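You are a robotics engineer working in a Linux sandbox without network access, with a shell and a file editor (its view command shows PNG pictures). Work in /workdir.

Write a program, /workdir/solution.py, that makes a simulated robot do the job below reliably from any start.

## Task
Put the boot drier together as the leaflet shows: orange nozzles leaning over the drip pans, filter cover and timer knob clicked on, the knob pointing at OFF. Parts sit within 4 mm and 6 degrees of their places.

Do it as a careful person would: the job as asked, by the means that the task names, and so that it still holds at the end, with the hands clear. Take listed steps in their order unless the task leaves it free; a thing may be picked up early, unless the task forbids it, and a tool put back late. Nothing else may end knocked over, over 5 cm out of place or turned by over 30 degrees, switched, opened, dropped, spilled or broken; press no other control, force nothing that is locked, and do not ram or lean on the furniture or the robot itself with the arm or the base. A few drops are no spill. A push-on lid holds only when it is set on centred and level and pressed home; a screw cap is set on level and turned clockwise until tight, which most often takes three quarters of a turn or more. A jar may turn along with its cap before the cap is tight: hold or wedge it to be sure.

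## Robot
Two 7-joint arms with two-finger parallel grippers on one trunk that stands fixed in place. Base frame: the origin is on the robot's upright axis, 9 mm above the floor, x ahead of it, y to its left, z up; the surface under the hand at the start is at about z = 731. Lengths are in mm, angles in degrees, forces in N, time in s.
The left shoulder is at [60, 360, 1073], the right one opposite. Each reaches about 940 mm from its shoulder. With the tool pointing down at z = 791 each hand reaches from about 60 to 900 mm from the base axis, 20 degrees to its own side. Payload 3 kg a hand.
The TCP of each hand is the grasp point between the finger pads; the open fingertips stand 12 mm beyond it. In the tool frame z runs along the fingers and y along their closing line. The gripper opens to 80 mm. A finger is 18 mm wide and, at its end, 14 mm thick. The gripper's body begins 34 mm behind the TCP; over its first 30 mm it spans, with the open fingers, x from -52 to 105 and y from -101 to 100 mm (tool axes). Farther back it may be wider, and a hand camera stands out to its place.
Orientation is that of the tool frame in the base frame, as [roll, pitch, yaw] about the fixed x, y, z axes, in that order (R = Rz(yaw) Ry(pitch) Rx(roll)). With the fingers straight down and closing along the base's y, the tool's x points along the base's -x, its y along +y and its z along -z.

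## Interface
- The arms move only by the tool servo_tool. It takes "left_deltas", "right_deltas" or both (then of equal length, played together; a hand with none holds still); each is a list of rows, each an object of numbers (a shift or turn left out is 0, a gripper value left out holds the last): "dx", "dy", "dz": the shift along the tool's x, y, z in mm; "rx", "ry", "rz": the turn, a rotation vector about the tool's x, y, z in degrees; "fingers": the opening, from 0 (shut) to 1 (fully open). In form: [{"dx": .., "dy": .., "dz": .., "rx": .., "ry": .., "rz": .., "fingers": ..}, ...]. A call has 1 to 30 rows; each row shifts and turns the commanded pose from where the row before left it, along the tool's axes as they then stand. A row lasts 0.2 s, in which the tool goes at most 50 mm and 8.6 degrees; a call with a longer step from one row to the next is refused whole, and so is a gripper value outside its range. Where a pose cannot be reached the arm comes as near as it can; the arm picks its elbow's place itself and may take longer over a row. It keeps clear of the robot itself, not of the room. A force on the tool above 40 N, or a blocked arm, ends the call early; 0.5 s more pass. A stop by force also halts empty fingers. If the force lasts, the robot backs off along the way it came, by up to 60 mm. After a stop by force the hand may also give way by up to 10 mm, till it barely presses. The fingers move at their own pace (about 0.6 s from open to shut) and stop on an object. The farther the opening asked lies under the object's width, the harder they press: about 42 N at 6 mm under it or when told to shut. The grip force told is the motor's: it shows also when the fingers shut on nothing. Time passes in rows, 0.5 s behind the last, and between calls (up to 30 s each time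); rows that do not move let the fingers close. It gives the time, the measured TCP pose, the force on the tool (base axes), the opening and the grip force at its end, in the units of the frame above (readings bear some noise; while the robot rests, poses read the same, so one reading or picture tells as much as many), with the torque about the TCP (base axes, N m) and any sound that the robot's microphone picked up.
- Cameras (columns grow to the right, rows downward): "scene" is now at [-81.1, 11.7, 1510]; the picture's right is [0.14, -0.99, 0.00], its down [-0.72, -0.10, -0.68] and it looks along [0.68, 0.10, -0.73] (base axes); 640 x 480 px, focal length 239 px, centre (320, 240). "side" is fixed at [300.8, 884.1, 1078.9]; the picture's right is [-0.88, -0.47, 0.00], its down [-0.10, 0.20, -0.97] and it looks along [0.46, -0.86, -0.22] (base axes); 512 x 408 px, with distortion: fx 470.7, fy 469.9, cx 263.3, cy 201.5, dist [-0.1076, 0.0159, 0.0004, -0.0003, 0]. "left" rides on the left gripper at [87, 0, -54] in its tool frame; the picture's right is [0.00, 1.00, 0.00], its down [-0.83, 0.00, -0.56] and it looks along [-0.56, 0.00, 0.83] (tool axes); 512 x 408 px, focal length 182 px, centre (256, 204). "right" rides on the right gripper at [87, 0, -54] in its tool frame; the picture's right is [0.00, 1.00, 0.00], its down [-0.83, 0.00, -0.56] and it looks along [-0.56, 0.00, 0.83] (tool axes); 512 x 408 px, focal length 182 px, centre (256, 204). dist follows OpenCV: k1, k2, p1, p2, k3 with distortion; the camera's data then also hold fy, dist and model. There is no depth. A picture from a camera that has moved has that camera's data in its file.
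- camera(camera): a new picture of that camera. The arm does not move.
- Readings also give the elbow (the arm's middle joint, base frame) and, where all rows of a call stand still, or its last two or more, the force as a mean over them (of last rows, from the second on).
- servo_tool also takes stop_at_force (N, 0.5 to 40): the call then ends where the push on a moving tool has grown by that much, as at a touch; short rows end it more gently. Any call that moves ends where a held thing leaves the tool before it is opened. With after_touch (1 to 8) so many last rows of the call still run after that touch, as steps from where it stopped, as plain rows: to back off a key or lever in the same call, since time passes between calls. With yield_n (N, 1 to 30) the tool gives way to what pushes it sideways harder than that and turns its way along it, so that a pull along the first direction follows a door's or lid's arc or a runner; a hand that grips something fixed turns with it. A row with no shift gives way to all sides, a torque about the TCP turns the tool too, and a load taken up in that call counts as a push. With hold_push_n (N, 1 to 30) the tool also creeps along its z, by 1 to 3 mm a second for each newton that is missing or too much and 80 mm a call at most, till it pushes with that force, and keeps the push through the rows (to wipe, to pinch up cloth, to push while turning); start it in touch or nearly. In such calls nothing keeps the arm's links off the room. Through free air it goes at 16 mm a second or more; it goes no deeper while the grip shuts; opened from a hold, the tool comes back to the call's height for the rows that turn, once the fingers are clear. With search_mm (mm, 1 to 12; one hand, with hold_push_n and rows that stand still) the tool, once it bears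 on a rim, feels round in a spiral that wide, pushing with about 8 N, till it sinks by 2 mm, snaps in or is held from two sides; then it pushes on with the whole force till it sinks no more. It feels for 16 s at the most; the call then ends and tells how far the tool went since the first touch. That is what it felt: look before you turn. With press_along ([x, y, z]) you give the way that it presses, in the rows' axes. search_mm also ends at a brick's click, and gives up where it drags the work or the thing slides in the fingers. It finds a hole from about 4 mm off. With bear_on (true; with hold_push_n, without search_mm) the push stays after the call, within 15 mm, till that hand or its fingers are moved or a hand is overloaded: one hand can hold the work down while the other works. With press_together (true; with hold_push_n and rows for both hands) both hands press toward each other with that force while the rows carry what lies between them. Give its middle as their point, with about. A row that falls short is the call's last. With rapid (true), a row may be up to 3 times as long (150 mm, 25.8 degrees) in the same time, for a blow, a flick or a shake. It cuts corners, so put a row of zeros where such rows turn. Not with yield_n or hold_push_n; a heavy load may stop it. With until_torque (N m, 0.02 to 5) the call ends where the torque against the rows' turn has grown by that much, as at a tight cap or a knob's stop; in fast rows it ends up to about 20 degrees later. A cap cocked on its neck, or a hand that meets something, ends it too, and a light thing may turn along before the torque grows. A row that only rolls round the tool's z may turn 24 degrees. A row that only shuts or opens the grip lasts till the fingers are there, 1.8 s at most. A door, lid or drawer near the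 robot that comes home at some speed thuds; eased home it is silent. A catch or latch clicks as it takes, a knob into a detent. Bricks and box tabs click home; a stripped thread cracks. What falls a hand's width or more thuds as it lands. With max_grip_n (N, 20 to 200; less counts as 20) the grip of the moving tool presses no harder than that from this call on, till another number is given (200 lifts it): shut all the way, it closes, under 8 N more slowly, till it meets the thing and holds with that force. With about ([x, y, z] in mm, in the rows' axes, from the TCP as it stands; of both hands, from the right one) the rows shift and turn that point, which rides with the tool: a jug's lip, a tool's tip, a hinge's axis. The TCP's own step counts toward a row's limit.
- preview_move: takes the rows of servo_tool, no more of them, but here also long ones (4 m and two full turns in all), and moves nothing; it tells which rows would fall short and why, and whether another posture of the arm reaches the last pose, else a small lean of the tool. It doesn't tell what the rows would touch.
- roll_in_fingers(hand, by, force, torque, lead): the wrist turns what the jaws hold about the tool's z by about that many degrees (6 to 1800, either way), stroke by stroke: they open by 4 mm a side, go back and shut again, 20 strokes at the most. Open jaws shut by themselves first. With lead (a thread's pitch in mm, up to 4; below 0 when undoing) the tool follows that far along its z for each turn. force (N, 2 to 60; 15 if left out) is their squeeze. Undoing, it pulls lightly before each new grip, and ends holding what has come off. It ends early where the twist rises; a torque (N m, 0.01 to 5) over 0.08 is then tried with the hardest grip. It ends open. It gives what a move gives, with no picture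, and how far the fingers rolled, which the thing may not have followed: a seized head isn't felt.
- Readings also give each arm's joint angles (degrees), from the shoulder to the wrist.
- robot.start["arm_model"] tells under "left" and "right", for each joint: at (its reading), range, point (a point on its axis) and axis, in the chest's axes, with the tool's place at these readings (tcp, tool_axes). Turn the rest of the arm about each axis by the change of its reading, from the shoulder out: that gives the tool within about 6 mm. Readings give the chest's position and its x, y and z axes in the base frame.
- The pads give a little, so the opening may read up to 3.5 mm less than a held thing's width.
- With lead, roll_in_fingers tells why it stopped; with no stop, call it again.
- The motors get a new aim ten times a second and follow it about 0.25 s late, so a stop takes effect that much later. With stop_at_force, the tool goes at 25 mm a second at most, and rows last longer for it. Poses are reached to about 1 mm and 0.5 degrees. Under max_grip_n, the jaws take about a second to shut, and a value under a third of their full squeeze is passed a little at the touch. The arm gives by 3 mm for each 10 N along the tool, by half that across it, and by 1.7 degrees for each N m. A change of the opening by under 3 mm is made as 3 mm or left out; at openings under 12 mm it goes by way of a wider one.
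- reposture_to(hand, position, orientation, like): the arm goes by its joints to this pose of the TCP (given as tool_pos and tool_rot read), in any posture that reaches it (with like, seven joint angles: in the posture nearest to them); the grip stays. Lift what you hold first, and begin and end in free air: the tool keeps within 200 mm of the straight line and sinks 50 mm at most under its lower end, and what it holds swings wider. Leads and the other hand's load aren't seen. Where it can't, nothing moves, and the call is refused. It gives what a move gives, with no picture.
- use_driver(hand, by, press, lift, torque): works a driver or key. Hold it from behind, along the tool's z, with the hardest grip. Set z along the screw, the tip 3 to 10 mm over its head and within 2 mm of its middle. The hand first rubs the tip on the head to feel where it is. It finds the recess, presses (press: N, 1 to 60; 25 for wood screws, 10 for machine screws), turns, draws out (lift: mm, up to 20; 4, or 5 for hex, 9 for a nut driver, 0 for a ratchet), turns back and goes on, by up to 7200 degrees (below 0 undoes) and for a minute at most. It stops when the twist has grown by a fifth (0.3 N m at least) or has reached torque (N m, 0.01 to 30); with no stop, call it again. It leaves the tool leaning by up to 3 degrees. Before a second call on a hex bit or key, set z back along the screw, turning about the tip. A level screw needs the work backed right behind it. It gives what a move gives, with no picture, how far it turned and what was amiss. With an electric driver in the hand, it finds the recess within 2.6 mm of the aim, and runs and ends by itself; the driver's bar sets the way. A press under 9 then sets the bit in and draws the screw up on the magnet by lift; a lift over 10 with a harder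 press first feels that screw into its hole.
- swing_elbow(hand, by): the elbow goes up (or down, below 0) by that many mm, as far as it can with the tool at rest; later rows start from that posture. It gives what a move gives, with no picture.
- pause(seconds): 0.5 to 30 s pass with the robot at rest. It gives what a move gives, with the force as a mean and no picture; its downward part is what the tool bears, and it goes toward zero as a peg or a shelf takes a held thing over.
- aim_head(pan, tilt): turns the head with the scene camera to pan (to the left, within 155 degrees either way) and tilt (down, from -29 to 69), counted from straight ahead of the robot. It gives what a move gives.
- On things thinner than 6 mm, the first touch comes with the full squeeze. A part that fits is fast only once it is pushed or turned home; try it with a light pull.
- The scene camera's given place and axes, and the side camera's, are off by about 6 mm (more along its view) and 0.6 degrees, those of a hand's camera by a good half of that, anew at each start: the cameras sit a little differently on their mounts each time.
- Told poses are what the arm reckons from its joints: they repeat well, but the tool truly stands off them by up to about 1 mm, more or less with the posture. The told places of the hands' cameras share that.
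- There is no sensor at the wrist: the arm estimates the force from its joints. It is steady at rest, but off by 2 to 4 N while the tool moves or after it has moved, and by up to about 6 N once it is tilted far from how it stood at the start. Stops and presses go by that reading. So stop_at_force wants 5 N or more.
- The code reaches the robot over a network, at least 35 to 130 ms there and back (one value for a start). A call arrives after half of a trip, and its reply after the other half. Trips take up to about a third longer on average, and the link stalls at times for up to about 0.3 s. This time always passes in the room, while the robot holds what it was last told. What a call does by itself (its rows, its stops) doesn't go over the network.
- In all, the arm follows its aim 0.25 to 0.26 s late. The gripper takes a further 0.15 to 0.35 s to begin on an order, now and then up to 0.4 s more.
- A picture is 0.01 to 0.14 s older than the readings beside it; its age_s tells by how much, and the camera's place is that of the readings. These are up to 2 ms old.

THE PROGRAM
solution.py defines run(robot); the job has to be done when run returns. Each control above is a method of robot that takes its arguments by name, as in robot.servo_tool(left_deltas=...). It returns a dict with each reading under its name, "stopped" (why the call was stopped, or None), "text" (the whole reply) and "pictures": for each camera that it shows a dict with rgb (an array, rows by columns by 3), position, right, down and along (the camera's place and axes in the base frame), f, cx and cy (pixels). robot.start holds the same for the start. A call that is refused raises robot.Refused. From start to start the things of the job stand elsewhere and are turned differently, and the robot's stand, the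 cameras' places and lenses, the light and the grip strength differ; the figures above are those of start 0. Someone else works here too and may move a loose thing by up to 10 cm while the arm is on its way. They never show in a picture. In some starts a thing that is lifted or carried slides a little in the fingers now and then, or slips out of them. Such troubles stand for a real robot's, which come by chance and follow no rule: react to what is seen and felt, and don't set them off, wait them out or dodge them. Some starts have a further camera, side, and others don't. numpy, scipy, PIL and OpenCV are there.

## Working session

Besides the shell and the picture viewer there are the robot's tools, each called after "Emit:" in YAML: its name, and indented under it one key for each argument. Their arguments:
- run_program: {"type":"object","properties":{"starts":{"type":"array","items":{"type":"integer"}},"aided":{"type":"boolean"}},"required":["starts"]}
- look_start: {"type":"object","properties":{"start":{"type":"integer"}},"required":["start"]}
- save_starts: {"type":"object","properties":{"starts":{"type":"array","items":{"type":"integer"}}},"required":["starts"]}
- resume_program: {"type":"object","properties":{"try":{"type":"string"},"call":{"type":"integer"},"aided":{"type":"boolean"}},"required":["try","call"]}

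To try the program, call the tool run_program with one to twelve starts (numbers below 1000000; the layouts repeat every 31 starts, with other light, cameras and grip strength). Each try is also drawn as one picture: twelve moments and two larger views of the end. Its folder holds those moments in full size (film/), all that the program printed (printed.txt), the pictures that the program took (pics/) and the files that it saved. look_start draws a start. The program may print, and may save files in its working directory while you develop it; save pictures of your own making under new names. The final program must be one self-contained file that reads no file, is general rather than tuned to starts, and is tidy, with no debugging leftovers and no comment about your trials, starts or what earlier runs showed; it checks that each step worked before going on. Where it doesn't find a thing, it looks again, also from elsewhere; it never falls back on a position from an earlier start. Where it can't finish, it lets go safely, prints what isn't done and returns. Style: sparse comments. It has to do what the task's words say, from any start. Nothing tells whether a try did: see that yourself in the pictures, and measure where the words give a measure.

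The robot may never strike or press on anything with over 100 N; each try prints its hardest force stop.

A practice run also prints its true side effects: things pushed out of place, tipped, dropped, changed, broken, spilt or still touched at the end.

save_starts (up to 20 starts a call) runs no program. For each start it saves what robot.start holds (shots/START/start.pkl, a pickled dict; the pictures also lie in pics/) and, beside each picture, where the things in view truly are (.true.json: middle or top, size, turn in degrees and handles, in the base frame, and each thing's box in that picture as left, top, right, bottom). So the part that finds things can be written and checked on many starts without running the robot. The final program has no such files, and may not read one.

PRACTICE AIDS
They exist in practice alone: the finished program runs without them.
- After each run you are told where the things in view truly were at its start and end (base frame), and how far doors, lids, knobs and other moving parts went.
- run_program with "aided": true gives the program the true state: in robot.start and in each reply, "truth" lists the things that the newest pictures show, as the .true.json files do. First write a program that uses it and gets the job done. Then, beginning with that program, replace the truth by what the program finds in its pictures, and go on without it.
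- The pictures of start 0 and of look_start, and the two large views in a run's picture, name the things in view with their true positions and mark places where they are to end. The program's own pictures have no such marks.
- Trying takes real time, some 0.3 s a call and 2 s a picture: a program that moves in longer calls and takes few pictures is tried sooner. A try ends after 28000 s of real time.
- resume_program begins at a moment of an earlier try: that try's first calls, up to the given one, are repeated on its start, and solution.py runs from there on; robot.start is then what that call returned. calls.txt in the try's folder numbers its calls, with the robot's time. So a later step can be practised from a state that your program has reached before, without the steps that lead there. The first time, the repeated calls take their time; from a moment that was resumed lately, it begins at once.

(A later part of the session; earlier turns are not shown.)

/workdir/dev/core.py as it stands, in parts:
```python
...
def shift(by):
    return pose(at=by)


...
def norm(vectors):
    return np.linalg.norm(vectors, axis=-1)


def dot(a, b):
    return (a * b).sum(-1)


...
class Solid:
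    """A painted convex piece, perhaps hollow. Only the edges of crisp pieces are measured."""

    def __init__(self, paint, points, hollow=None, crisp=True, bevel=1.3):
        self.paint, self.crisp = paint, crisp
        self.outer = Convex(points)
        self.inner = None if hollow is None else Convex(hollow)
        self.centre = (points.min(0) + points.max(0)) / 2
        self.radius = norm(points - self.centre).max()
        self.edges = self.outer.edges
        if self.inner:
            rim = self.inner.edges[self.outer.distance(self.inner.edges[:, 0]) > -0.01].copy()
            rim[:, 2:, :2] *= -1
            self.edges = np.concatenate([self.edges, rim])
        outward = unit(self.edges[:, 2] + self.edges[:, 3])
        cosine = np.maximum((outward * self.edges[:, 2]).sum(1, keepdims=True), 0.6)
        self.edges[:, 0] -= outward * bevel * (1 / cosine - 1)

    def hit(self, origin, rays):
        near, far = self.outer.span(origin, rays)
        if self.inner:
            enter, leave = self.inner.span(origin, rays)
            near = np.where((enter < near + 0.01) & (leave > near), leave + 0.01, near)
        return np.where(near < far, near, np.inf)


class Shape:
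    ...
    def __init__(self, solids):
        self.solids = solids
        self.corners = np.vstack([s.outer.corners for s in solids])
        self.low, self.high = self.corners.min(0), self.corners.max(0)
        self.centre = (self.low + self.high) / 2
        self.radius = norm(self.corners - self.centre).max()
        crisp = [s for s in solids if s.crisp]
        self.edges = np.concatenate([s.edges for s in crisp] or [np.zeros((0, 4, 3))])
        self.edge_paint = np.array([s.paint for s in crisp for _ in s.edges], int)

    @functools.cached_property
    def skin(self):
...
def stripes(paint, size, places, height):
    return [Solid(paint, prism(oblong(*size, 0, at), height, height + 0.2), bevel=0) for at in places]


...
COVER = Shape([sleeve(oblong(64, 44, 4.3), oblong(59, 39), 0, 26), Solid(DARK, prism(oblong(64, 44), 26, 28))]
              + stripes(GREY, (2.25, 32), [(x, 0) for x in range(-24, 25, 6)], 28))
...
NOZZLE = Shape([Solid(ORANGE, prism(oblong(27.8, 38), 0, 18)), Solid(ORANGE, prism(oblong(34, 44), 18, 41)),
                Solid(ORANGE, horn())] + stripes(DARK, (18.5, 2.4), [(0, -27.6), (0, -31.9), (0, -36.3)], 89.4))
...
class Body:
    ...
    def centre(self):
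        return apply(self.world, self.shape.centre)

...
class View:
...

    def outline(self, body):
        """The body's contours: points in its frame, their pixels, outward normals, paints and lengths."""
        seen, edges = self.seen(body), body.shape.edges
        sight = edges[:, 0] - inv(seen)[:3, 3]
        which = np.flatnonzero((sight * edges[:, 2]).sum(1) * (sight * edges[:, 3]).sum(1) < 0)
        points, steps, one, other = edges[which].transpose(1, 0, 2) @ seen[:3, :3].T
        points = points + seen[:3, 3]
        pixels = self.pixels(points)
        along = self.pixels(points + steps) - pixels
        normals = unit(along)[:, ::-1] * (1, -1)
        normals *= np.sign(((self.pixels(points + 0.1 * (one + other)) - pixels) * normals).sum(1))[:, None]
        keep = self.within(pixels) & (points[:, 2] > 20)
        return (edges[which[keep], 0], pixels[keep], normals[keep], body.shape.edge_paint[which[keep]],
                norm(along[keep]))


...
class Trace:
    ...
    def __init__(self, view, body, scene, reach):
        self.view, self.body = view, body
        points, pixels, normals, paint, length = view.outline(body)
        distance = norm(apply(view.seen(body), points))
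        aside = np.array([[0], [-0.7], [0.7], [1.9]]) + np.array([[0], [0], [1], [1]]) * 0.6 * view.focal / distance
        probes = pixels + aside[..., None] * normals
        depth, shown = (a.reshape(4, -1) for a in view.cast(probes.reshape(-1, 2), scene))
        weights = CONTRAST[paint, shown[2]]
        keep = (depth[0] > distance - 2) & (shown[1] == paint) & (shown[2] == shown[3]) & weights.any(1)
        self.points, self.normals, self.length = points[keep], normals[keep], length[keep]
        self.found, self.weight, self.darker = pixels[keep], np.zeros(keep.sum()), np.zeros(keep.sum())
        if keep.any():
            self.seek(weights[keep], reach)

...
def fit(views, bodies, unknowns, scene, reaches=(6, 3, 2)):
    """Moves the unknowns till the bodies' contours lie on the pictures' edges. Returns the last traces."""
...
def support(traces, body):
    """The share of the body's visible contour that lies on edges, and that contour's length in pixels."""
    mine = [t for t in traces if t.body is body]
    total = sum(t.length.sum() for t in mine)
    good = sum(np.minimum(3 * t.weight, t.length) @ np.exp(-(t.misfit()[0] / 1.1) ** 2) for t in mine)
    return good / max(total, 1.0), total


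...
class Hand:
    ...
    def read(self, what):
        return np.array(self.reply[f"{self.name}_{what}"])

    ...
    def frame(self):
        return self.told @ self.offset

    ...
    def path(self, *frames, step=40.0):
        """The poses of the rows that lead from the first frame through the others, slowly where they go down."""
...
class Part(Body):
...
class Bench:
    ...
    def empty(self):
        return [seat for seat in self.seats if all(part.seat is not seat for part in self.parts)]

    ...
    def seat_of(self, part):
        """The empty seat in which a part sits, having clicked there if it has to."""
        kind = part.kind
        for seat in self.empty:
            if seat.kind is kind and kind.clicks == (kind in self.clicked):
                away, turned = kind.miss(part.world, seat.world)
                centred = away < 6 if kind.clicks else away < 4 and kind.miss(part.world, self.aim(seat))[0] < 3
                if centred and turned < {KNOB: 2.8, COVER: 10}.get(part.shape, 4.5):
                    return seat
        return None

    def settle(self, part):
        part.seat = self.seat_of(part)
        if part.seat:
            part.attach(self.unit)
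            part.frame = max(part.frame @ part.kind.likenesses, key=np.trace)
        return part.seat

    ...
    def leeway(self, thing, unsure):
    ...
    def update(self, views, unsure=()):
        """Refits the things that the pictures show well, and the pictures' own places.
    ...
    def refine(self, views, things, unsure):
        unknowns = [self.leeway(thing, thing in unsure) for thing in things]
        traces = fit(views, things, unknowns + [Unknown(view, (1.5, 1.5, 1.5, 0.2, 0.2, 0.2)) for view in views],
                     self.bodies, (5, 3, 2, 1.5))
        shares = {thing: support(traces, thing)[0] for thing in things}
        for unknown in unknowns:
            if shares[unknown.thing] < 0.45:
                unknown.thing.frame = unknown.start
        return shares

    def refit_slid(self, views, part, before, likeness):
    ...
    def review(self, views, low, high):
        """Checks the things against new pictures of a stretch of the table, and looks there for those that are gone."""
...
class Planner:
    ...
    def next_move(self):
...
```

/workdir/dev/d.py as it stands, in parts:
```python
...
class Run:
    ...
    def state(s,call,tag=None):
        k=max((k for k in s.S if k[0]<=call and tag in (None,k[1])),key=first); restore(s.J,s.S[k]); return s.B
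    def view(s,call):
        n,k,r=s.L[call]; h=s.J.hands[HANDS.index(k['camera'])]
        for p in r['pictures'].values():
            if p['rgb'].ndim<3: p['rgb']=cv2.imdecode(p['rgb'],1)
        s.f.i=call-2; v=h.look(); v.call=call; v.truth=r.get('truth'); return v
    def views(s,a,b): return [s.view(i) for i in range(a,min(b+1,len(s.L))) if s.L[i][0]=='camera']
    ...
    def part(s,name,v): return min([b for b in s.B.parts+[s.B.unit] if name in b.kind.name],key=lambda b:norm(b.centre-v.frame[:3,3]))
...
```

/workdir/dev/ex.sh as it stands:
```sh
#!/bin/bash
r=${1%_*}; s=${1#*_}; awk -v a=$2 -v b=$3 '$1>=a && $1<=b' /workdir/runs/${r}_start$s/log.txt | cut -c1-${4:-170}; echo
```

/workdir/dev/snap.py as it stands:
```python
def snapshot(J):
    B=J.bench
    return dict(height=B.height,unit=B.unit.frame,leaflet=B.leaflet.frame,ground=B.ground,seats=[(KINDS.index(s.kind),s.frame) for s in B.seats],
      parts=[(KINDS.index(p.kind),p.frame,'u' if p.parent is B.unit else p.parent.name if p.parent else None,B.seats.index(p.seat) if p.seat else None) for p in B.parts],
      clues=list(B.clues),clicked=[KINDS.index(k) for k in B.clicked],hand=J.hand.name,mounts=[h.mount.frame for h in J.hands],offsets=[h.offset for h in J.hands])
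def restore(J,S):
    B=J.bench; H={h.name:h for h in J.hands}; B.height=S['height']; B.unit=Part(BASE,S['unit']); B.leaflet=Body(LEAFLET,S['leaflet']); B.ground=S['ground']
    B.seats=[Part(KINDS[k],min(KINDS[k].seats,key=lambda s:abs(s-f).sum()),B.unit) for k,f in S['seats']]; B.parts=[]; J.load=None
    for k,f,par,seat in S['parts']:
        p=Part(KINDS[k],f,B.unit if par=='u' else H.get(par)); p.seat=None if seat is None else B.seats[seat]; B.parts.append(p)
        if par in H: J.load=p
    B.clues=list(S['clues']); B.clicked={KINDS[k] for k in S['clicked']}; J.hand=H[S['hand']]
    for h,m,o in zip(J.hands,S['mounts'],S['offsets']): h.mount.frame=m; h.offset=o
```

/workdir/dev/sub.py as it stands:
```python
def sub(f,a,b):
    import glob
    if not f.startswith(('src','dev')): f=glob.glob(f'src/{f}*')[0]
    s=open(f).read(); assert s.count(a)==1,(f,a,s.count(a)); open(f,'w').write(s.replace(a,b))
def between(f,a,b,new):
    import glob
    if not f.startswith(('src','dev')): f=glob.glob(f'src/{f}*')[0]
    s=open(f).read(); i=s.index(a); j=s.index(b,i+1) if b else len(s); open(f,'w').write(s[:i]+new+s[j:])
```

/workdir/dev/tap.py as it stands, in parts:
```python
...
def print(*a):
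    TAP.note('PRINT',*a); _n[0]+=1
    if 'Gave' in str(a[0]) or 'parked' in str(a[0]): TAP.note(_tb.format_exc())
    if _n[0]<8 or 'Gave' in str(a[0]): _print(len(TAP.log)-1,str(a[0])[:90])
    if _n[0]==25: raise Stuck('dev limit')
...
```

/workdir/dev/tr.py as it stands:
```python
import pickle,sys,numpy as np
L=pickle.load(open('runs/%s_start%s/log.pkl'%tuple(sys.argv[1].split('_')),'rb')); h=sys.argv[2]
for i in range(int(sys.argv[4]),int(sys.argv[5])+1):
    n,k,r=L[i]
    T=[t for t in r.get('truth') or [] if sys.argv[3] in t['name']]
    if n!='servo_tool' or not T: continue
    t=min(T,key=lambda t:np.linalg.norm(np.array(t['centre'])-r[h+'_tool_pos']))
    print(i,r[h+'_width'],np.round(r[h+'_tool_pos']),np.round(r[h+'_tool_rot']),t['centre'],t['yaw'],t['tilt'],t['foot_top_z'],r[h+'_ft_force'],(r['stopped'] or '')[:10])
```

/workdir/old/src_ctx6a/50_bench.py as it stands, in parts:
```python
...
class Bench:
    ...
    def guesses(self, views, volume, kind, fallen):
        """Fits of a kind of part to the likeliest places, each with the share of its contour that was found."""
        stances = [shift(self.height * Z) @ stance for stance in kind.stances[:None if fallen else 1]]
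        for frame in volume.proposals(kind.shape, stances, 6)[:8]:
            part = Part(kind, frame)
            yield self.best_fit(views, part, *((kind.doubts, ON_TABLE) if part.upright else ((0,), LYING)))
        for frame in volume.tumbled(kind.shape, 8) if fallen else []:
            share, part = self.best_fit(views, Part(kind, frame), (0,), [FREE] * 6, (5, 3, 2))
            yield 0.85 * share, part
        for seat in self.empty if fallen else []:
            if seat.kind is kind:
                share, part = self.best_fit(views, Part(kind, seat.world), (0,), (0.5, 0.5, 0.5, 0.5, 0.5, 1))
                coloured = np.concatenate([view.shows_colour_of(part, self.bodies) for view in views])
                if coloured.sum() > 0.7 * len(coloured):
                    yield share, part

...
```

```bash
cd /workdir && cat src/35_seek.py; cat dev/sub.py dev/mk.sh dev/build.sh
```

```text
def find_fingers(views):
    """Finds where a camera really sits on its hand from the fingertips in its pictures."""
    view, mount = views[0], views[0].mount
    light = np.median([v.rgb.mean(2) for v in views], axis=0)
    moves = block(*[np.arange(-15, 15.1, 1.25)] * 3)
    score = 0
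    for finger in view.fingers:
        trace = Trace(view, finger, [], 1)
        pixels = view.pixels(apply(view.seen(finger), trace.points) - moves[:, None])
        score += (sample(light, pixels + 2 * trace.normals) - 2 * sample(light, pixels - 2 * trace.normals)).sum(1)
    mount.frame = mount.frame @ shift(moves[score.argmax()])
    fit(views, [], [Unknown(mount, (2, 2, 2, 0.1, 0.1, 0.1))], [], (4, 2))


def find_mark(views, knob, scene):
    """Turns the knob's frame to where the pictures show its white line. Returns how clear the line is."""
    def paleness(view, points):
        colours = sample(view.rgb, view.pixels(apply(view.seen(knob), points)))
        return colours[..., 2] / (colours[..., 0] + 10)

    def shows_top(view):
        ring = apply(view.seen(knob), prism(disc(22), 20))
        pixels = view.pixels(ring)
        return view.within(pixels).all() and (abs(view.cast(pixels, scene)[0] - norm(ring)) < 1).all()

    views = sorted(filter(shows_top, views), key=lambda view: norm(view.seen(knob)[:3, 3]))
    spins = np.arange(360)
    spokes = np.array([apply(turn(spin * Z), block([0], range(5, 12), [20.4])) for spin in spins])
    score = sum((np.median(paleness(view, spokes), axis=1) / len(views) for view in views), np.zeros(len(spins)))
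    score = ndimage.gaussian_filter1d(score - np.median(score), 6, mode="wrap")
    if score.max() > 0.04:
        knob.frame = knob.frame @ turn(spins[score.argmax()] * Z)
        aside, along = np.arange(-4, 4.1, 0.25), np.arange(4, 11.1, 0.5)
        for _ in range(2 if norm(views[0].seen(knob)[:3, 3]) < 200 else 0):
            pale = paleness(views[0], block(aside, along, [20.4]).reshape(len(aside), -1, 3))
            pale = np.maximum(pale - 0.7 * np.percentile(pale, 30) - 0.3 * pale.max(), 1e-6)
            slope = np.polyfit(along, aside @ pale / pale.sum(0), 1)[0]
            knob.frame = knob.frame @ turn(-np.degrees(np.arctan(slope)) * Z)
    return score.max()


def relief(view, part, scene):
    """How patterned a flat part's top looks in a picture, and how much that picture counts."""
    face = block(*[np.linspace(-0.72, 0.72, 15)] * 2, [1])
    face = face[norm(face[:, :2]) < (0.75 if part.shape is KNOB else 2)]
    points = apply(view.seen(part), face * part.shape.high)
    pixels = view.pixels(points)
    facing = -unit(points.mean(0)) @ view.seen(part)[:3, 2]
    if facing < 0.35 or not view.within(pixels).all() or (view.cast(pixels, scene)[0] < norm(points) - 2).any():
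        return 1, 0
    red, green, blue = sample(view.rgb, pixels[None])[0].T
    level = 255 * blue / (red + 10) if part.shape is KNOB else green
    low, high = np.percentile(level - face @ np.linalg.lstsq(face, level, rcond=None)[0], (3, 97))
    return high - low + 1, np.sqrt(ConvexHull(pixels).volume) * max(part.world[2, 2], 0.2)


def set_right_way_up(views, part, scene):
    """Turns a part's frame over once the pictures show its patterned top where its plain underside should be."""
    frames = {1: part.frame, -1: part.frame @ turn(180 * X, part.shape.centre)}
    for view, sign in itertools.product(views, frames):
        part.frame = frames[sign]
        pattern, weight = relief(view, part, scene)
        part.right_way_up += sign * weight * np.clip(np.log(pattern / part.kind.pattern), -1, 1)
    part.frame, part.right_way_up = frames[-1 if part.right_way_up < 0 else 1], abs(part.right_way_up)


def read_marks(views, part, scene):
    """Settles what a loose part's outline leaves open."""
    if part.kind.pattern:
        set_right_way_up(views, part, scene)
    if part.shape is KNOB and part.world[2, 2] > 0.9:
        find_mark(views, part, scene)


class Volume:
    """The paints that some pictures show at the nodes of a grid in space."""

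    def __init__(self, views, low, high, pitch, screens=()):
        self.low, self.pitch = np.array(low, float), pitch
        self.size = tuple(np.ceil((high - self.low) / pitch).astype(int))
        self.nodes = nodes = self.low + pitch * np.indices(self.size).reshape(3, -1).T
        self.counts = np.zeros((len(nodes), HIDDEN + 1), np.uint8)
        for view in views:
            self.counts[np.arange(len(nodes)), view.paint_at(nodes, screens)] += 1
        self.seen = np.maximum(len(views) - self.counts[:, HIDDEN], min(len(views), 3)).astype(np.float32)

    def clear(self, bodies):
        taken = distances(self.nodes, bodies, 3) < 3
        self.counts[taken] = 0
        self.counts[taken, TABLE] = self.seen[taken]

    def table_top(self):
        """Places in the grid's lowest layer that lie well within the table's edges, and how far."""
        wood = ndimage.binary_opening((self.counts[:, TABLE] > 0.6 * self.seen).reshape(self.size)[..., 0], iterations=3)
        inset = ndimage.distance_transform_edt(np.pad(ndimage.binary_fill_holes(wood), 1))[1:-1:5, 1:-1:5] * self.pitch
        return self.nodes.reshape(*self.size, 3)[::5, ::5, 0, :2][inset > 80], inset[inset > 80]

    def votes(self, shape, against):
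        weights = {TABLE: -against, GREY: -against / 2, **LOOKS[shape]}
        votes = sum(self.counts[:, paint] * np.float32(w) for paint, w in weights.items()) / self.seen
        return votes.clip(-against / 3, 1).reshape(self.size)

    def footprint(self, shape):
        """The pose, up to a half turn, at which a big thing's foot fits the grid's lowest layer best."""
        margin = int(shape.radius / self.pitch) + 4
        votes = np.pad(self.votes(shape, 2)[..., 0], margin)
        nodes = self.pitch * block(*[np.arange(-margin, margin + 1)] * 2, [0])
        found = []
        for spin in range(-180, 0, 3):
            out = (abs(apply(turn(-spin * Z), nodes)) - shape.high)[:, :2].max(1).reshape(2 * margin + 1, -1)
            inside, around = np.where(out < -15, 0.3, out < 0), (out > 0) & (out < 15)
            scores = cv2.matchTemplate(votes, np.float32(inside / inside.sum() - around / around.sum()), cv2.TM_CCORR)
            cell = np.unravel_index(scores.argmax(), scores.shape)
            found.append((scores[cell], shift(self.low + self.pitch * np.r_[cell, 0]) @ turn(spin * Z)))
        return max(found, key=first)[1]

    def proposals(self, shape, stances, count):
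        """The poses, among all shifts and spins of the stances, at which the colours fit the shape best."""
        margin = int(shape.radius * 1.3 / self.pitch) + 2
        votes = np.pad(self.votes(shape, 0.7), ((margin, margin), (margin, margin), (0, margin)))
        strides, found = np.array(votes.strides) // votes.itemsize, []
        for stance in stances:
            height = apply(stance, shape.centre)[2]
            cells = np.argwhere(votes[:, :, round((height - self.low[2]) / self.pitch)] > 0.3)
            if not len(cells):
                continue
            frames = [turn(spin * Z) @ stance for spin in range(0, 360, 15)]
            frames = [shift(-apply(f, shape.centre) * (1, 1, 0)) @ f for f in frames]
            scores = np.zeros((len(cells), len(frames)))
            for (i, frame), (sign, points) in itertools.product(enumerate(frames), zip((1, -1), shape.skin)):
                steps = ((apply(frame, points) - self.low * Z) / self.pitch).round().astype(int)
                steps = steps[steps[:, 2] >= 0] @ strides
                scores[:, i] += sign * votes.ravel()[(cells @ strides[:2])[:, None] + steps].mean(1)
            places = np.c_[self.low[:2] + (cells - margin) * self.pitch, np.zeros(len(cells))]
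            for _ in range(count):
                cell, i = np.unravel_index(scores.argmax(), scores.shape)
                found.append((scores[cell, i], shift(places[cell]) @ frames[i]))
                scores[norm(places - places[cell]) < 0.7 * shape.radius] = 0
        return [frame for score, frame in sorted(found, key=first, reverse=True) if score > 0.25]

    def judge(self, shape):
        """A function that tells how well the colours fit the shape at each of many poses."""
        votes = np.pad(self.votes(shape, 0.7), 1, constant_values=-0.2)

        def mean_vote(frames, points):
            cells = ((spread(frames, points) - self.low) / self.pitch + 1.5).astype(int)
            return votes.ravel()[np.ravel_multi_index(cells.T, votes.shape, mode="clip")].mean(0)

        return lambda frames: mean_vote(frames, shape.skin[0]) - mean_vote(frames, shape.skin[1])

    def tumbled(self, shape, count):
        """The poses, turned in any way, at which the colours fit the shape best."""
        random, judge = np.random.default_rng(0), self.judge(shape)
        solid = ndimage.uniform_filter(self.votes(shape, 0.7), 5).ravel()
        if solid.max() < 0.3:
            return []
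        middles = random.choice(self.nodes[solid > 0.8 * solid.max()], (100, 60))
        turns = Rotation.random(100 * 60, random).as_matrix().reshape(100, 60, 3, 3)
        for scale, kept in ((1, 70), (0.7, 50), (0.5, 35), (0.3, count), (0.2, count), (0, count)):
            frames = np.tile(np.eye(4), (len(turns), 60, 1, 1))
            frames[..., :3, :3], frames[..., :3, 3] = turns, middles - turns @ shape.centre
            scores = judge(frames.reshape(-1, 4, 4)).reshape(-1, 60)
            rows = np.argsort(-scores.max(1))[:kept]
            best = rows, scores[rows].argmax(1)
            jolts = random.normal(0, scale, (2, 60, 3)) * np.linspace(0, 1, 60)[:, None] ** 0.5
            middles = middles[best][:, None] + 6 * jolts[0]
            turns = Rotation.from_rotvec(0.35 * jolts[1]).as_matrix() @ turns[best][:, None]
        return list(frames[best])


def sub(f,a,b):
    import glob
    if not f.startswith(('src','dev')): f=glob.glob(f'src/{f}*')[0]
    s=open(f).read(); assert s.count(a)==1,(f,a,s.count(a)); open(f,'w').write(s.replace(a,b))
def between(f,a,b,new):
    import glob
    if not f.startswith(('src','dev')): f=glob.glob(f'src/{f}*')[0]
    s=open(f).read(); i=s.index(a); j=s.index(b,i+1) if b else len(s); open(f,'w').write(s[:i]+new+s[j:])
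#!/bin/bash
cd /workdir; dev/build.sh dev/snap.py dev/tap.py "$@"
#!/bin/bash
# build.sh [extra files...] : core -> dev/core.py ; core+extras -> solution.py
cd /workdir; cat src/[0-9]*.py > dev/core.py
cat dev/core.py "$@" > solution.py
```

```bash
cd /workdir && export OMP_NUM_THREADS=1; cp -r src old/src_ctx9a; cat > /tmp/e.py <<'E'
import sys; sys.path.insert(0,'dev')
from sub import *
sub('10','''    """A painted convex piece, perhaps hollow. Only the edges of crisp pieces are measured."""

    def __init__(self, paint, points, hollow=None, crisp=True, bevel=1.3):
        self.paint, self.crisp = paint, crisp''','''    """A painted convex piece, perhaps hollow. The edges of crisp pieces are measured, those of fine ones only last."""

    def __init__(self, paint, points, hollow=None, crisp=True, fine=False, bevel=1.3):
        self.paint, self.crisp, self.fine = paint, crisp, fine''')
sub('10','''        self.edge_paint = np.array([s.paint for s in crisp for _ in s.edges], int)
''','''        self.edge_paint = np.array([s.paint for s in crisp for _ in s.edges], int)
        self.edge_reach = np.array([2 if s.fine else np.inf for s in crisp for _ in s.edges])
''')
sub('20','height + 0.2), bevel=0)','height + 0.2), fine=True, bevel=0)')
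sub('30','def outline(self, body):','def outline(self, body, reach=0):')
sub('30','''        which = np.flatnonzero((sight * edges[:, 2]).sum(1) * (sight * edges[:, 3]).sum(1) < 0)
''','''        which = np.flatnonzero((dot(sight, edges[:, 2]) * dot(sight, edges[:, 3]) < 0) & (reach <= body.shape.edge_reach))
''')
sub('30','view.outline(body)','view.outline(body, reach)')
E
python /tmp/e.py; dev/mk.sh; grep -n "def dot" -A3 src/10*; cat > dev/t70.py <<'E'
from d import *
import re
out=[]
for d in sorted(glob.glob('runs/'+sys.argv[1]+'*')):
    R=Run(d); txt=open(d+'/log.txt').read()
    for c,line in re.findall(r'(\d+)    see (.*)',txt):
        c=int(c)
        if (c-2,'pre') not in R.S or not re.search(sys.argv[2]+r'\d',line): continue
        res=[]
        for mode in (0,1):
            for sh in (COVER,NOZZLE):
                if not hasattr(sh,'er'): sh.er=sh.edge_reach
                sh.edge_reach=sh.er if mode else sh.er*np.inf
            B=R.state(c-2,'pre'); v=R.view(c); p=R.part({'co':'cover','no':'nozzle'}[sys.argv[2]],v)
            if norm(p.centre-v.frame[:3,3])>110: break
            s=B.update([v],[p] if not p.parent and p.centre[2]>B.height+60 else []); res.append((s.get(p,1),p.centre))
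        else:
            out.append((res[0][0],res[1][0],norm(res[0][1]-res[1][1])))
            if abs(res[0][0]-res[1][0])>0.04 or out[-1][2]>0.7: print(d[5:],c,type(p.parent).__name__,np.array(out[-1]))
print(len(out),np.mean(out,0))
E
(python dev/t70.py 036 co > /tmp/a.txt 2>&1 &  python dev/t70.py 035 co; python dev/t70.py 034 co; wait; cat /tmp/a.txt)
```

```text
56:def dot(a, b):
57-    return (a * b).sum(-1)
58-
59-
035_start354 97 Part [0.73 0.92 1.96]
035_start354 100 Part [0.71 0.7  1.88]
035_start354 115 Part [0.73 0.73 0.7 ]
035_start362 98 Part [0.79 0.53 0.77]
035_start363 90 Hand [0.76 0.76 1.42]
035_start363 202 Part [0.79 0.31 0.6 ]
035_start366 66 Hand [0.48 0.34 0.24]
035_start368 171 Part [0.79 0.78 0.77]
035_start370 106 Part [0.39 0.76 1.15]
192 [0.87 0.87 0.07]
034_start352 102 Part [0.87 0.49 0.66]
034_start354 130 Part [0.81 0.74 2.18]
034_start357 121 Part [0.8  0.39 2.16]
206 [0.87 0.86 0.04]
036_start372 95 NoneType [0.53 0.9  3.07]
036_start372 97 NoneType [0.52 0.46 2.01]
036_start374 40 NoneType [0.74 0.48 2.98]
036_start374 57 NoneType [0.75 0.57 1.52]
036_start374 89 Hand [0.75 0.77 1.03]
036_start374 121 Part [0.6  0.66 0.18]
036_start375 82 NoneType [0.96 0.94 0.85]
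036_start376 69 Hand [0.82 0.74 1.35]
036_start376 139 Part [0.86 0.78 1.19]
036_start379 76 Hand [0.86 0.78 2.2 ]
036_start380 138 Part [0.85 0.8  0.76]
036_start380 166 Part [0.63 0.78 1.07]
036_start381 70 Hand [0.79 0.72 2.6 ]
036_start383 58 NoneType [0.75 0.29 0.5 ]
198 [0.86 0.86 0.12]
```

```bash
cd /workdir && export OMP_NUM_THREADS=1; cp old/src_ctx9a/*.py src/; grep -n "seat_of" src/*.py | cut -c1-150; cat > /tmp/e.py <<'E'
import sys; sys.path.insert(0,'dev')
from sub import *
sub('50','''        """The empty seat in which a part sits, having clicked there if it has to."""''','''        """The empty seat in which a part sits."""''')
sub('50','''            if seat.kind is kind and kind.clicks == (kind in self.clicked):''','''            if seat.kind is kind:''')
sub('50','''        part.seat = self.seat_of(part)
''','''        part.seat = self.seat_of(part) if part.kind in self.clicked or not part.kind.clicks else None
''')
sub('50','''        for unknown in unknowns:
            if shares[unknown.thing] < 0.45:
                unknown.thing.frame = unknown.start
        return shares
''','''        for thing, unknown in zip(things, unknowns):
            if shares[thing] < 0.7 and RETRY:
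                fitted, thing.frame = (shares[thing], thing.frame), unknown.start
                traces = fit(views, [thing], [self.leeway(thing, thing in unsure)], self.bodies, (3, 2, 1.5))
                shares[thing], thing.frame = max(fitted, (support(traces, thing)[0], thing.frame), key=first)
            if shares[thing] < 0.45:
                thing.frame = unknown.start
        return shares
''')
E
python /tmp/e.py; dev/mk.sh; cat > dev/t70.py <<'E'
from d import *
import re
out=[]
for d in sorted(glob.glob('runs/'+sys.argv[1]+'*')):
    R=Run(d); txt=open(d+'/log.txt').read()
    for c,line in re.findall(r'(\d+)    see (.*)',txt):
        c=int(c)
        if (c-2,'pre') not in R.S or not re.search(sys.argv[2]+r'\d',line): continue
        res=[]
        for core.RETRY in (0,1):
            B=R.state(c-2,'pre'); v=R.view(c); p=R.part({'co':'cover','no':'nozzle'}[sys.argv[2]],v)
            if norm(p.centre-v.frame[:3,3])>110: break
            s=B.update([v],[p] if not p.parent and p.centre[2]>B.height+60 else []); res.append((s.get(p,1),p.centre))
        else:
            out.append((res[0][0],res[1][0],norm(res[0][1]-res[1][1])))
            if abs(res[0][0]-res[1][0])>0.04 or out[-1][2]>0.7: print(d[5:],c,type(p.parent).__name__,np.array(out[-1]))
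print(len(out),np.mean(out,0))
E
(python dev/t70.py 036 co > /tmp/a.txt 2>&1 &  python dev/t70.py 035 co; wait; cat /tmp/a.txt)
```

```text
src/50_bench.py:99:    def seat_of(self, part):
src/50_bench.py:111:        part.seat = self.seat_of(part)
src/50_bench.py:272:                sits = self.seat_of(part) and self.confirms(part, share - 0.1)
035_start370 106 Part [0.39 0.8  1.31]
192 [0.87 0.87 0.01]
036_start372 95 NoneType [0.53 0.9  3.17]
036_start374 121 Part [0.6  0.72 0.59]
198 [0.86 0.86 0.03]
```

```bash
cd /workdir && export OMP_NUM_THREADS=1; sed -i 's/ < 0.7 and RETRY:/ < 0.7:/' src/50_bench.py; dev/mk.sh; dev/ex.sh 036_374 50 76 150; python dev/tr.py 036_374 left 'filter cover' 54 64 | cut -c1-150;  for r in 036_375 036_378; do dev/ex.sh $r 50 92 150 | grep -v WAYUP; done; grep -c . runs/035_start363/log.txt; grep "CARRY filter cover\|cover left the" runs/03[3-6]*/log.txt | grep -B1 "left the fingers" | cut -c1-170
```

```text
52    see [-0.2 -0.8  0.3] U90 pa80 pa96 fi94 gd83 gp97 bd99 bd93 co77
52    settle fi 1.1 0.1 True
52 CARRY filter cover left cost 17 w 64 76.0 at [439. 111. 756.] lean 0 0 seat [-0. -0. 22.]
57    see [0.7 1.2 0.4] pa87 gd87 co75
60 PRINT no proper hold on the filter cover
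73    see [-0.3 -0.  -0.8] U69 pa77 fi77 gd91 bd88
73    WAYUP co True 1.0 -5 99 [0]
73    FOUND [('co', [443.0, 107.0, 755.0], [-0.0, 0.0, 1.0], (2, 0))] missing [] 4.1s
73    FOUND [] missing [] 0.0s
73    see [ 0.1 -0.2 -0.1] U69 pa79 fi78 gd91 bd88 co95
73    FOUND [] missing [] 0.0s
73    see [ 0.  0. -0.] U69 pa79 fi78 gd92 bd89 co95
73 CARRY filter cover left cost 17 w 64 76.0 at [443. 107. 755.] lean 0 0 seat [-0. -0. 22.]

54 76.2 [440. 110. 834.] [-180.   -0.   43.] [443.0, 107.0, 757.0] 132.0 0 [743.0, 771.0] [-1.2, 0.3, -0.6] 
55 76.2 [440. 110. 816.] [-180.   -0.   43.] [443.0, 107.0, 757.0] 132.0 0 [743.0, 771.0] [0.4, -2.2, -0.6] 
58 76.2 [439. 111. 781.] [180.   0.  42.] [443.0, 108.0, 757.0] 132.0 0 [743.0, 771.0] [-0.8, -0.8, -0.9] stopped in
59 76.2 [439. 111. 781.] [180.   0.  42.] [443.0, 108.0, 757.0] 132.0 0 [743.0, 771.0] [-0.9, -0.7, -0.7] 
60 76.2 [438. 112. 831.] [180.   0.  42.] [443.0, 108.0, 757.0] 132.0 0 [743.0, 771.0] [0.2, -1.0, -1.5] 
61 76.2 [439. 111. 923.] [180.   0.  42.] [443.0, 108.0, 757.0] 132.0 0 [743.0, 771.0] [-0.3, -1.0, -0.1] 
62 80.0 [417. 112. 922.] [-180.  -10. -180.] [443.0, 108.0, 757.0] 132.0 0 [743.0, 771.0] [-0.1, -1.2, -1.3] 
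50    !  3 (left hand): it sank and bears again, or is held from two sides; the comm [-0.9, 0.1, -8.5]
50    push 8.2 -> -0.4 True [-0.6 -1.5  1.7]
51    settle fi 0.0 0.0 True
54    see [ 0.2  0.2 -0.2] U67 fi98 ce92 bd97 pa94 no90
54    settle fi 1.6 0.4 True
54 CARRY filter cover left cost 17 w 64 76.0 at [407.  87. 748.] lean 0 0 seat [-0. -0. 22.]
58    see [0.7 0.4 1.1] pa88 co94 gp98 pa96
60    grip 63.8 35.9 [-0.3  1.1 -0.2]
63    see [0.5 0.4 1. ] pa74 co82 gp94 pa98 ('held', [-0.1, -0.0, -0.1], [0.0, 0.0, 0.0])
64    !  3 (left hand): the held thing left the tool; the commanded pose is now the 
65 PRINT the filter cover left the fingers
78    see [-1.2  0.3 -0.2] U63 pa89 fi88 gp90 pa91
78    FOUND [('co', [407.0, 85.0, 747.0], [0.0, -0.0, 1.0], (1, 0))] missing [] 3.0s
78    FOUND [] missing [] 0.0s
78    see [ 0.  -0.2  0. ] U63 pa89 fi89 gp90 pa91 co97
78    FOUND [] missing [] 0.0s
78    see [-0. -0.  0.] U63 pa89 fi90 gp90 pa91 co97
78 CARRY filter cover left cost 17 w 64 76.0 at [407.  85. 747.] lean 0 0 seat [ 0.  0. 22.]
82    see [-0.1  0.9  0.3] pa60 gp97 pa98 co95
84    grip 63.8 36.1 [-1.3 -0.3 -0.3]
87    see [-0.5  0.6 -0.7] pa45 gp97 pa99 co85 ('held', [-0.6, 0.0, -0.1], [-0.0, 0.0, 0.0])
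89    ! thud 1 (left hand): the held thing left the tool; the commanded pose is now the 
90 PRINT the filter cover left the fingers

52    see [ 0.7 -0.1  0.5] U66 pa96 fi95 co88 no86 no87
52    settle fi 0.6 0.4 True
52 CARRY filter cover right cost 24 w 44 56.0 at [619.   8. 757.] lean 15 15 seat [ 0.6 -0.  25.1]
58    see [1.6 0.6 1.5] U47 pa94 bd96 fi39 co87 gd99 gp87 no89
60    grip 43.5 27.8 [-0.6 -0.6  1.2]
63    see [0.9 1.  0.6] pa61 bd91 fi52 co61 gd97 no95 ('held', [-0.6, -0.1, -0.2], [0.1, 0.0, -0.2])
63    SLID? 0.03 -> 0.88 [-0.2  0.1 -0.6] [ 0.1  1.  -0.3]
64    !  4 (right hand): the held thing left the tool; the commanded pose is now the
65 PRINT the filter cover left the fingers
79    see [0.2 0.3 1.1] U78 pa80 pa83 bd91 fi81 ce90 gd86 no87 gp64 kn83 no79
79    FOUND [('co', [635.0, 0.0, 757.0], [-0.01, -0.0, 1.0], (1, 0))] missing [] 4.0s
79    FOUND [] missing [] 0.0s
79    see [ 0.  -0.1  0.1] U78 pa84 pa83 bd91 fi81 ce90 gd87 no86 gp66 kn84 no79 co87
79    FOUND [] missing [] 0.0s
79    see [ 0. -0.  0.] U78 pa85 pa83 bd91 fi81 ce90 gd87 no86 gp66 kn83 no79 co87
79 CARRY filter cover left cost 22 w 44 56.0 at [635.   0. 757.] lean 0 0 seat [-0.  0. 28.]
85    see [-0.   0.5  0.7] pa73 bd92 gd93 no85 co83
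87    grip 43.2 27.7 [-0.7  0.   1.7]
90    see [-0.1  0.1 -0.1] pa46 gd99 no65 co82 ('held', [0.2, -0.1, -0.1], [0.0, -0.0, -0.1])

244
runs/035_start363/log.txt:51 CARRY filter cover left cost 17 w 64 76.0 at [507.  32. 742.] lean 0 0 seat [ 0.  0. 22.]
runs/035_start363/log.txt:61 PRINT the filter cover left the fingers
--
runs/036_start375/log.txt:54 CARRY filter cover left cost 17 w 64 76.0 at [407.  87. 748.] lean 0 0 seat [-0. -0. 22.]
runs/036_start375/log.txt:65 PRINT the filter cover left the fingers
runs/036_start375/log.txt:78 CARRY filter cover left cost 17 w 64 76.0 at [407.  85. 747.] lean 0 0 seat [ 0.  0. 22.]
runs/036_start375/log.txt:90 PRINT the filter cover left the fingers
--
runs/036_start378/log.txt:52 CARRY filter cover right cost 24 w 44 56.0 at [619.   8. 757.] lean 15 15 seat [ 0.6 -0.  25.1]
runs/036_start378/log.txt:65 PRINT the filter cover left the fingers
```

```bash
cd /workdir && export OMP_NUM_THREADS=1; cat > /tmp/e.py <<'E'
import sys; sys.path.insert(0,'dev')
from sub import *
between('50','''        for thing, unknown in zip(things, unknowns):''','''    def refit_slid''','''        for thing, unknown in zip(things, unknowns):
            slipped = [thing.frame @ shift(stripe * X) for stripe in (-6, 6) if thing.shape is COVER and not thing.seat]
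            for start in [unknown.start] + slipped if RETRY and shares[thing] < (0.85 if slipped else 0.7) else []:
                kept, thing.frame = thing.frame, start
                share = support(fit(views, [thing], [self.leeway(thing, thing in unsure)], self.bodies, (3, 2, 1.5)), thing)[0]
                shares[thing], thing.frame = (share, thing.frame) if share > shares[thing] + 0.07 else (shares[thing], kept)
            if shares[thing] < 0.45:
                thing.frame = unknown.start
        return shares

''')
E
python /tmp/e.py; dev/mk.sh; (for r in 036 033; do python dev/t70.py $r co; done > /tmp/a.txt 2>&1 &  for r in 035 034; do python dev/t70.py $r co; done; wait; cat /tmp/a.txt); cat runs/03[0-6]*/log.txt | grep -o "the [a-z]* [a-z]* left the fingers\|CARRY [a-z]* [a-z]*" | sort | uniq -c
```

```text
035_start354 56 NoneType [0.73 0.82 6.03]
035_start354 61 Hand [0.64 0.72 6.3 ]
035_start370 106 Part [0.39 0.8  1.31]
192 [0.87 0.87 0.07]
206 [0.87 0.87 0.  ]
036_start372 95 NoneType [0.53 0.9  3.17]
036_start374 40 NoneType [0.74 0.84 5.98]
036_start374 57 NoneType [0.75 0.94 5.99]
036_start374 121 Part [0.6  0.72 0.59]
036_start383 39 NoneType [0.6  0.96 5.97]
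036_start383 58 NoneType [0.75 0.95 6.  ]
198 [0.86 0.87 0.14]
033_start349 136 NoneType [0.69 0.87 6.01]
210 [0.86 0.86 0.03]
     72 CARRY air filter
    135 CARRY boot duct
    141 CARRY boot nozzle
     65 CARRY cedar block
      9 CARRY drier unit
    135 CARRY drip pan
     81 CARRY filter cover
    134 CARRY glove duct
    144 CARRY glove paddle
     87 CARRY timer knob
      4 the boot duct left the fingers
      2 the boot nozzle left the fingers
      1 the cedar block left the fingers
      1 the drip pan left the fingers
      5 the filter cover left the fingers
      4 the glove duct left the fingers
      8 the glove paddle left the fingers
      1 the timer knob left the fingers
```

```bash
cd /workdir && export OMP_NUM_THREADS=1; dev/ex.sh 035_354 50 80 150 | grep -v WAYUP; python dev/tr.py 035_354 left 'filter cover' 56 60 | cut -c1-150;  python dev/tr.py 035_354 right 'filter cover' 56 58 | cut -c1-150
```

```text
52    see [0.1 0.1 1. ] U91 gp94 fi97 bd93 co76
52    settle fi 0.2 0.5 True
52 CARRY filter cover left cost 19 w 44 56.0 at [490. 173. 761.] lean 0 0 seat [ 0.  0. 22.]
56    see [-0.4 -0.7 -0. ] U53 pa95 gd98 gp73 bd99 co72
58    grip 43.2 35.0 [ 0.3 -0.8  0.2]
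61    see [-0.2 -0.4 -0.4] gp80 bd99 co64 ('held', [1.7, 0.4, 0.1], [-0.0, 0.0, -0.0])
61    SLID? -0.00 -> 0.75 [-6.5  0.2  1.4] [-0.2 -0.3 -0.5]
65    see [0.1 0.3 0.2] U92 gp96 fi96 co82 ('held', [-0.1, -0.1, 0.1], [0.0, 0.0, 0.2])
68    see [0.7 0.6 0.3] U94 gp94 co84 ('held', [-0.2, -0.0, 0.1], [0.0, 0.0, 0.1])
70    !  3 (left hand): it sank and bears again, or is held from two sides; the comm [0.2, 0.7, -8.4]
70    push 10.2 -> 1.7 True [ 0.5 -0.7  0.4]
71    settle co 0.0 0.0 False
74    see [0.3 0.5 0.1] U92 gp98 co88
75    grip 0.0 24.1 [ 0.3 -0.4 -1.1]
77    ! snap 
80    click True

57 56.1 [490. 173. 771.] [-180.   -0.  166.] [496.0, 172.0, 762.0] 166.0 0 [748.0, 776.0] [0.1, -0.9, 0.3] 
58 43.2 [490. 173. 771.] [180.  -0. 166.] [496.0, 172.0, 762.0] 166.0 0 [748.0, 776.0] [0.3, -0.8, 0.2] 
59 43.2 [490. 173. 796.] [-180.   -0.  166.] [496.0, 172.0, 786.0] 166.0 0 [772.0, 800.0] [0.3, -1.2, -0.1] 
57 79.9 [ 519. -748. 1074.] [ 180.    0. -180.] [496.0, 172.0, 762.0] 166.0 0 [748.0, 776.0] [0.5, 0.7, -1.7] 
58 79.9 [ 519. -748. 1074.] [ 180.    0. -180.] [496.0, 172.0, 762.0] 166.0 0 [748.0, 776.0] [0.4, 0.7, -1.8] 
```

```bash
cd /workdir && export OMP_NUM_THREADS=1; cat > /tmp/e.py <<'E'
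import sys; sys.path.insert(0,'dev')
from sub import *
between('50','''        shares = {thing: support(traces, thing)[0] for thing in things}''','''    def refit_slid''','''        return {thing: self.retry(views, thing, unknown.start, support(traces, thing)[0], thing in unsure)
                for thing, unknown in zip(things, unknowns)}

    def retry(self, views, thing, start, share, unsure):
        """Tries a poor fit once more; that of the cover also a stripe to either side. Gives the best share."""
        found = [(share + 0.07, share, thing.frame)]
        aside = [thing.frame @ shift(by * X) for by in (-6, 6) if thing.shape is COVER and not thing.seat]
        for thing.frame in [start] + aside if share < (0.85 if aside else 0.7) else []:
            share = support(fit(views, [thing], [self.leeway(thing, unsure)], self.bodies, (3, 2, 1.5)), thing)[0]
            found.append((share, share, thing.frame))
        _, share, frame = max(found, key=first)
        thing.frame = frame if share >= 0.45 else start
        return share

''')
E
python /tmp/e.py; dev/mk.sh; python - <<'E'
import sys; sys.path.insert(0,'dev')
from d import *
for r,c in (('036_372',95),('036_374',57)):
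    R=Run(r); B=R.state(c-2,'pre'); v=R.view(c); p=R.part('cover',v); print(B.update([v],[p] if c==95 else [])[p],p.centre)
# seek with the cover lost on its seat
R=Run('036_372'); B=R.state(97,'loop'); vs=R.views(98,110); seat=B.empty[0]; B.losses[seat.kind].append(Part(seat.kind,seat.world))
f=B.review(vs,seat.centre[:2]-230,seat.centre[:2]+230); print([(p.kind.name,p.centre,p.seat) for p in f],[p.kind.name for p in B.parts if p.seat],[k.name for k in B.missing])
m=R.J.planner.next_move(); print(type(m).__name__,m.part.kind.name,m.target in B.seats)
E
```

```text
0.9036074431061153 [660.54 154.85 812.8 ]
0.9410631676903548 [443.18 107.43 755.95]
[('filter cover', array([660.35, 155.29, 812.23]), None)] ['air filter'] []
Carry filter cover True
```

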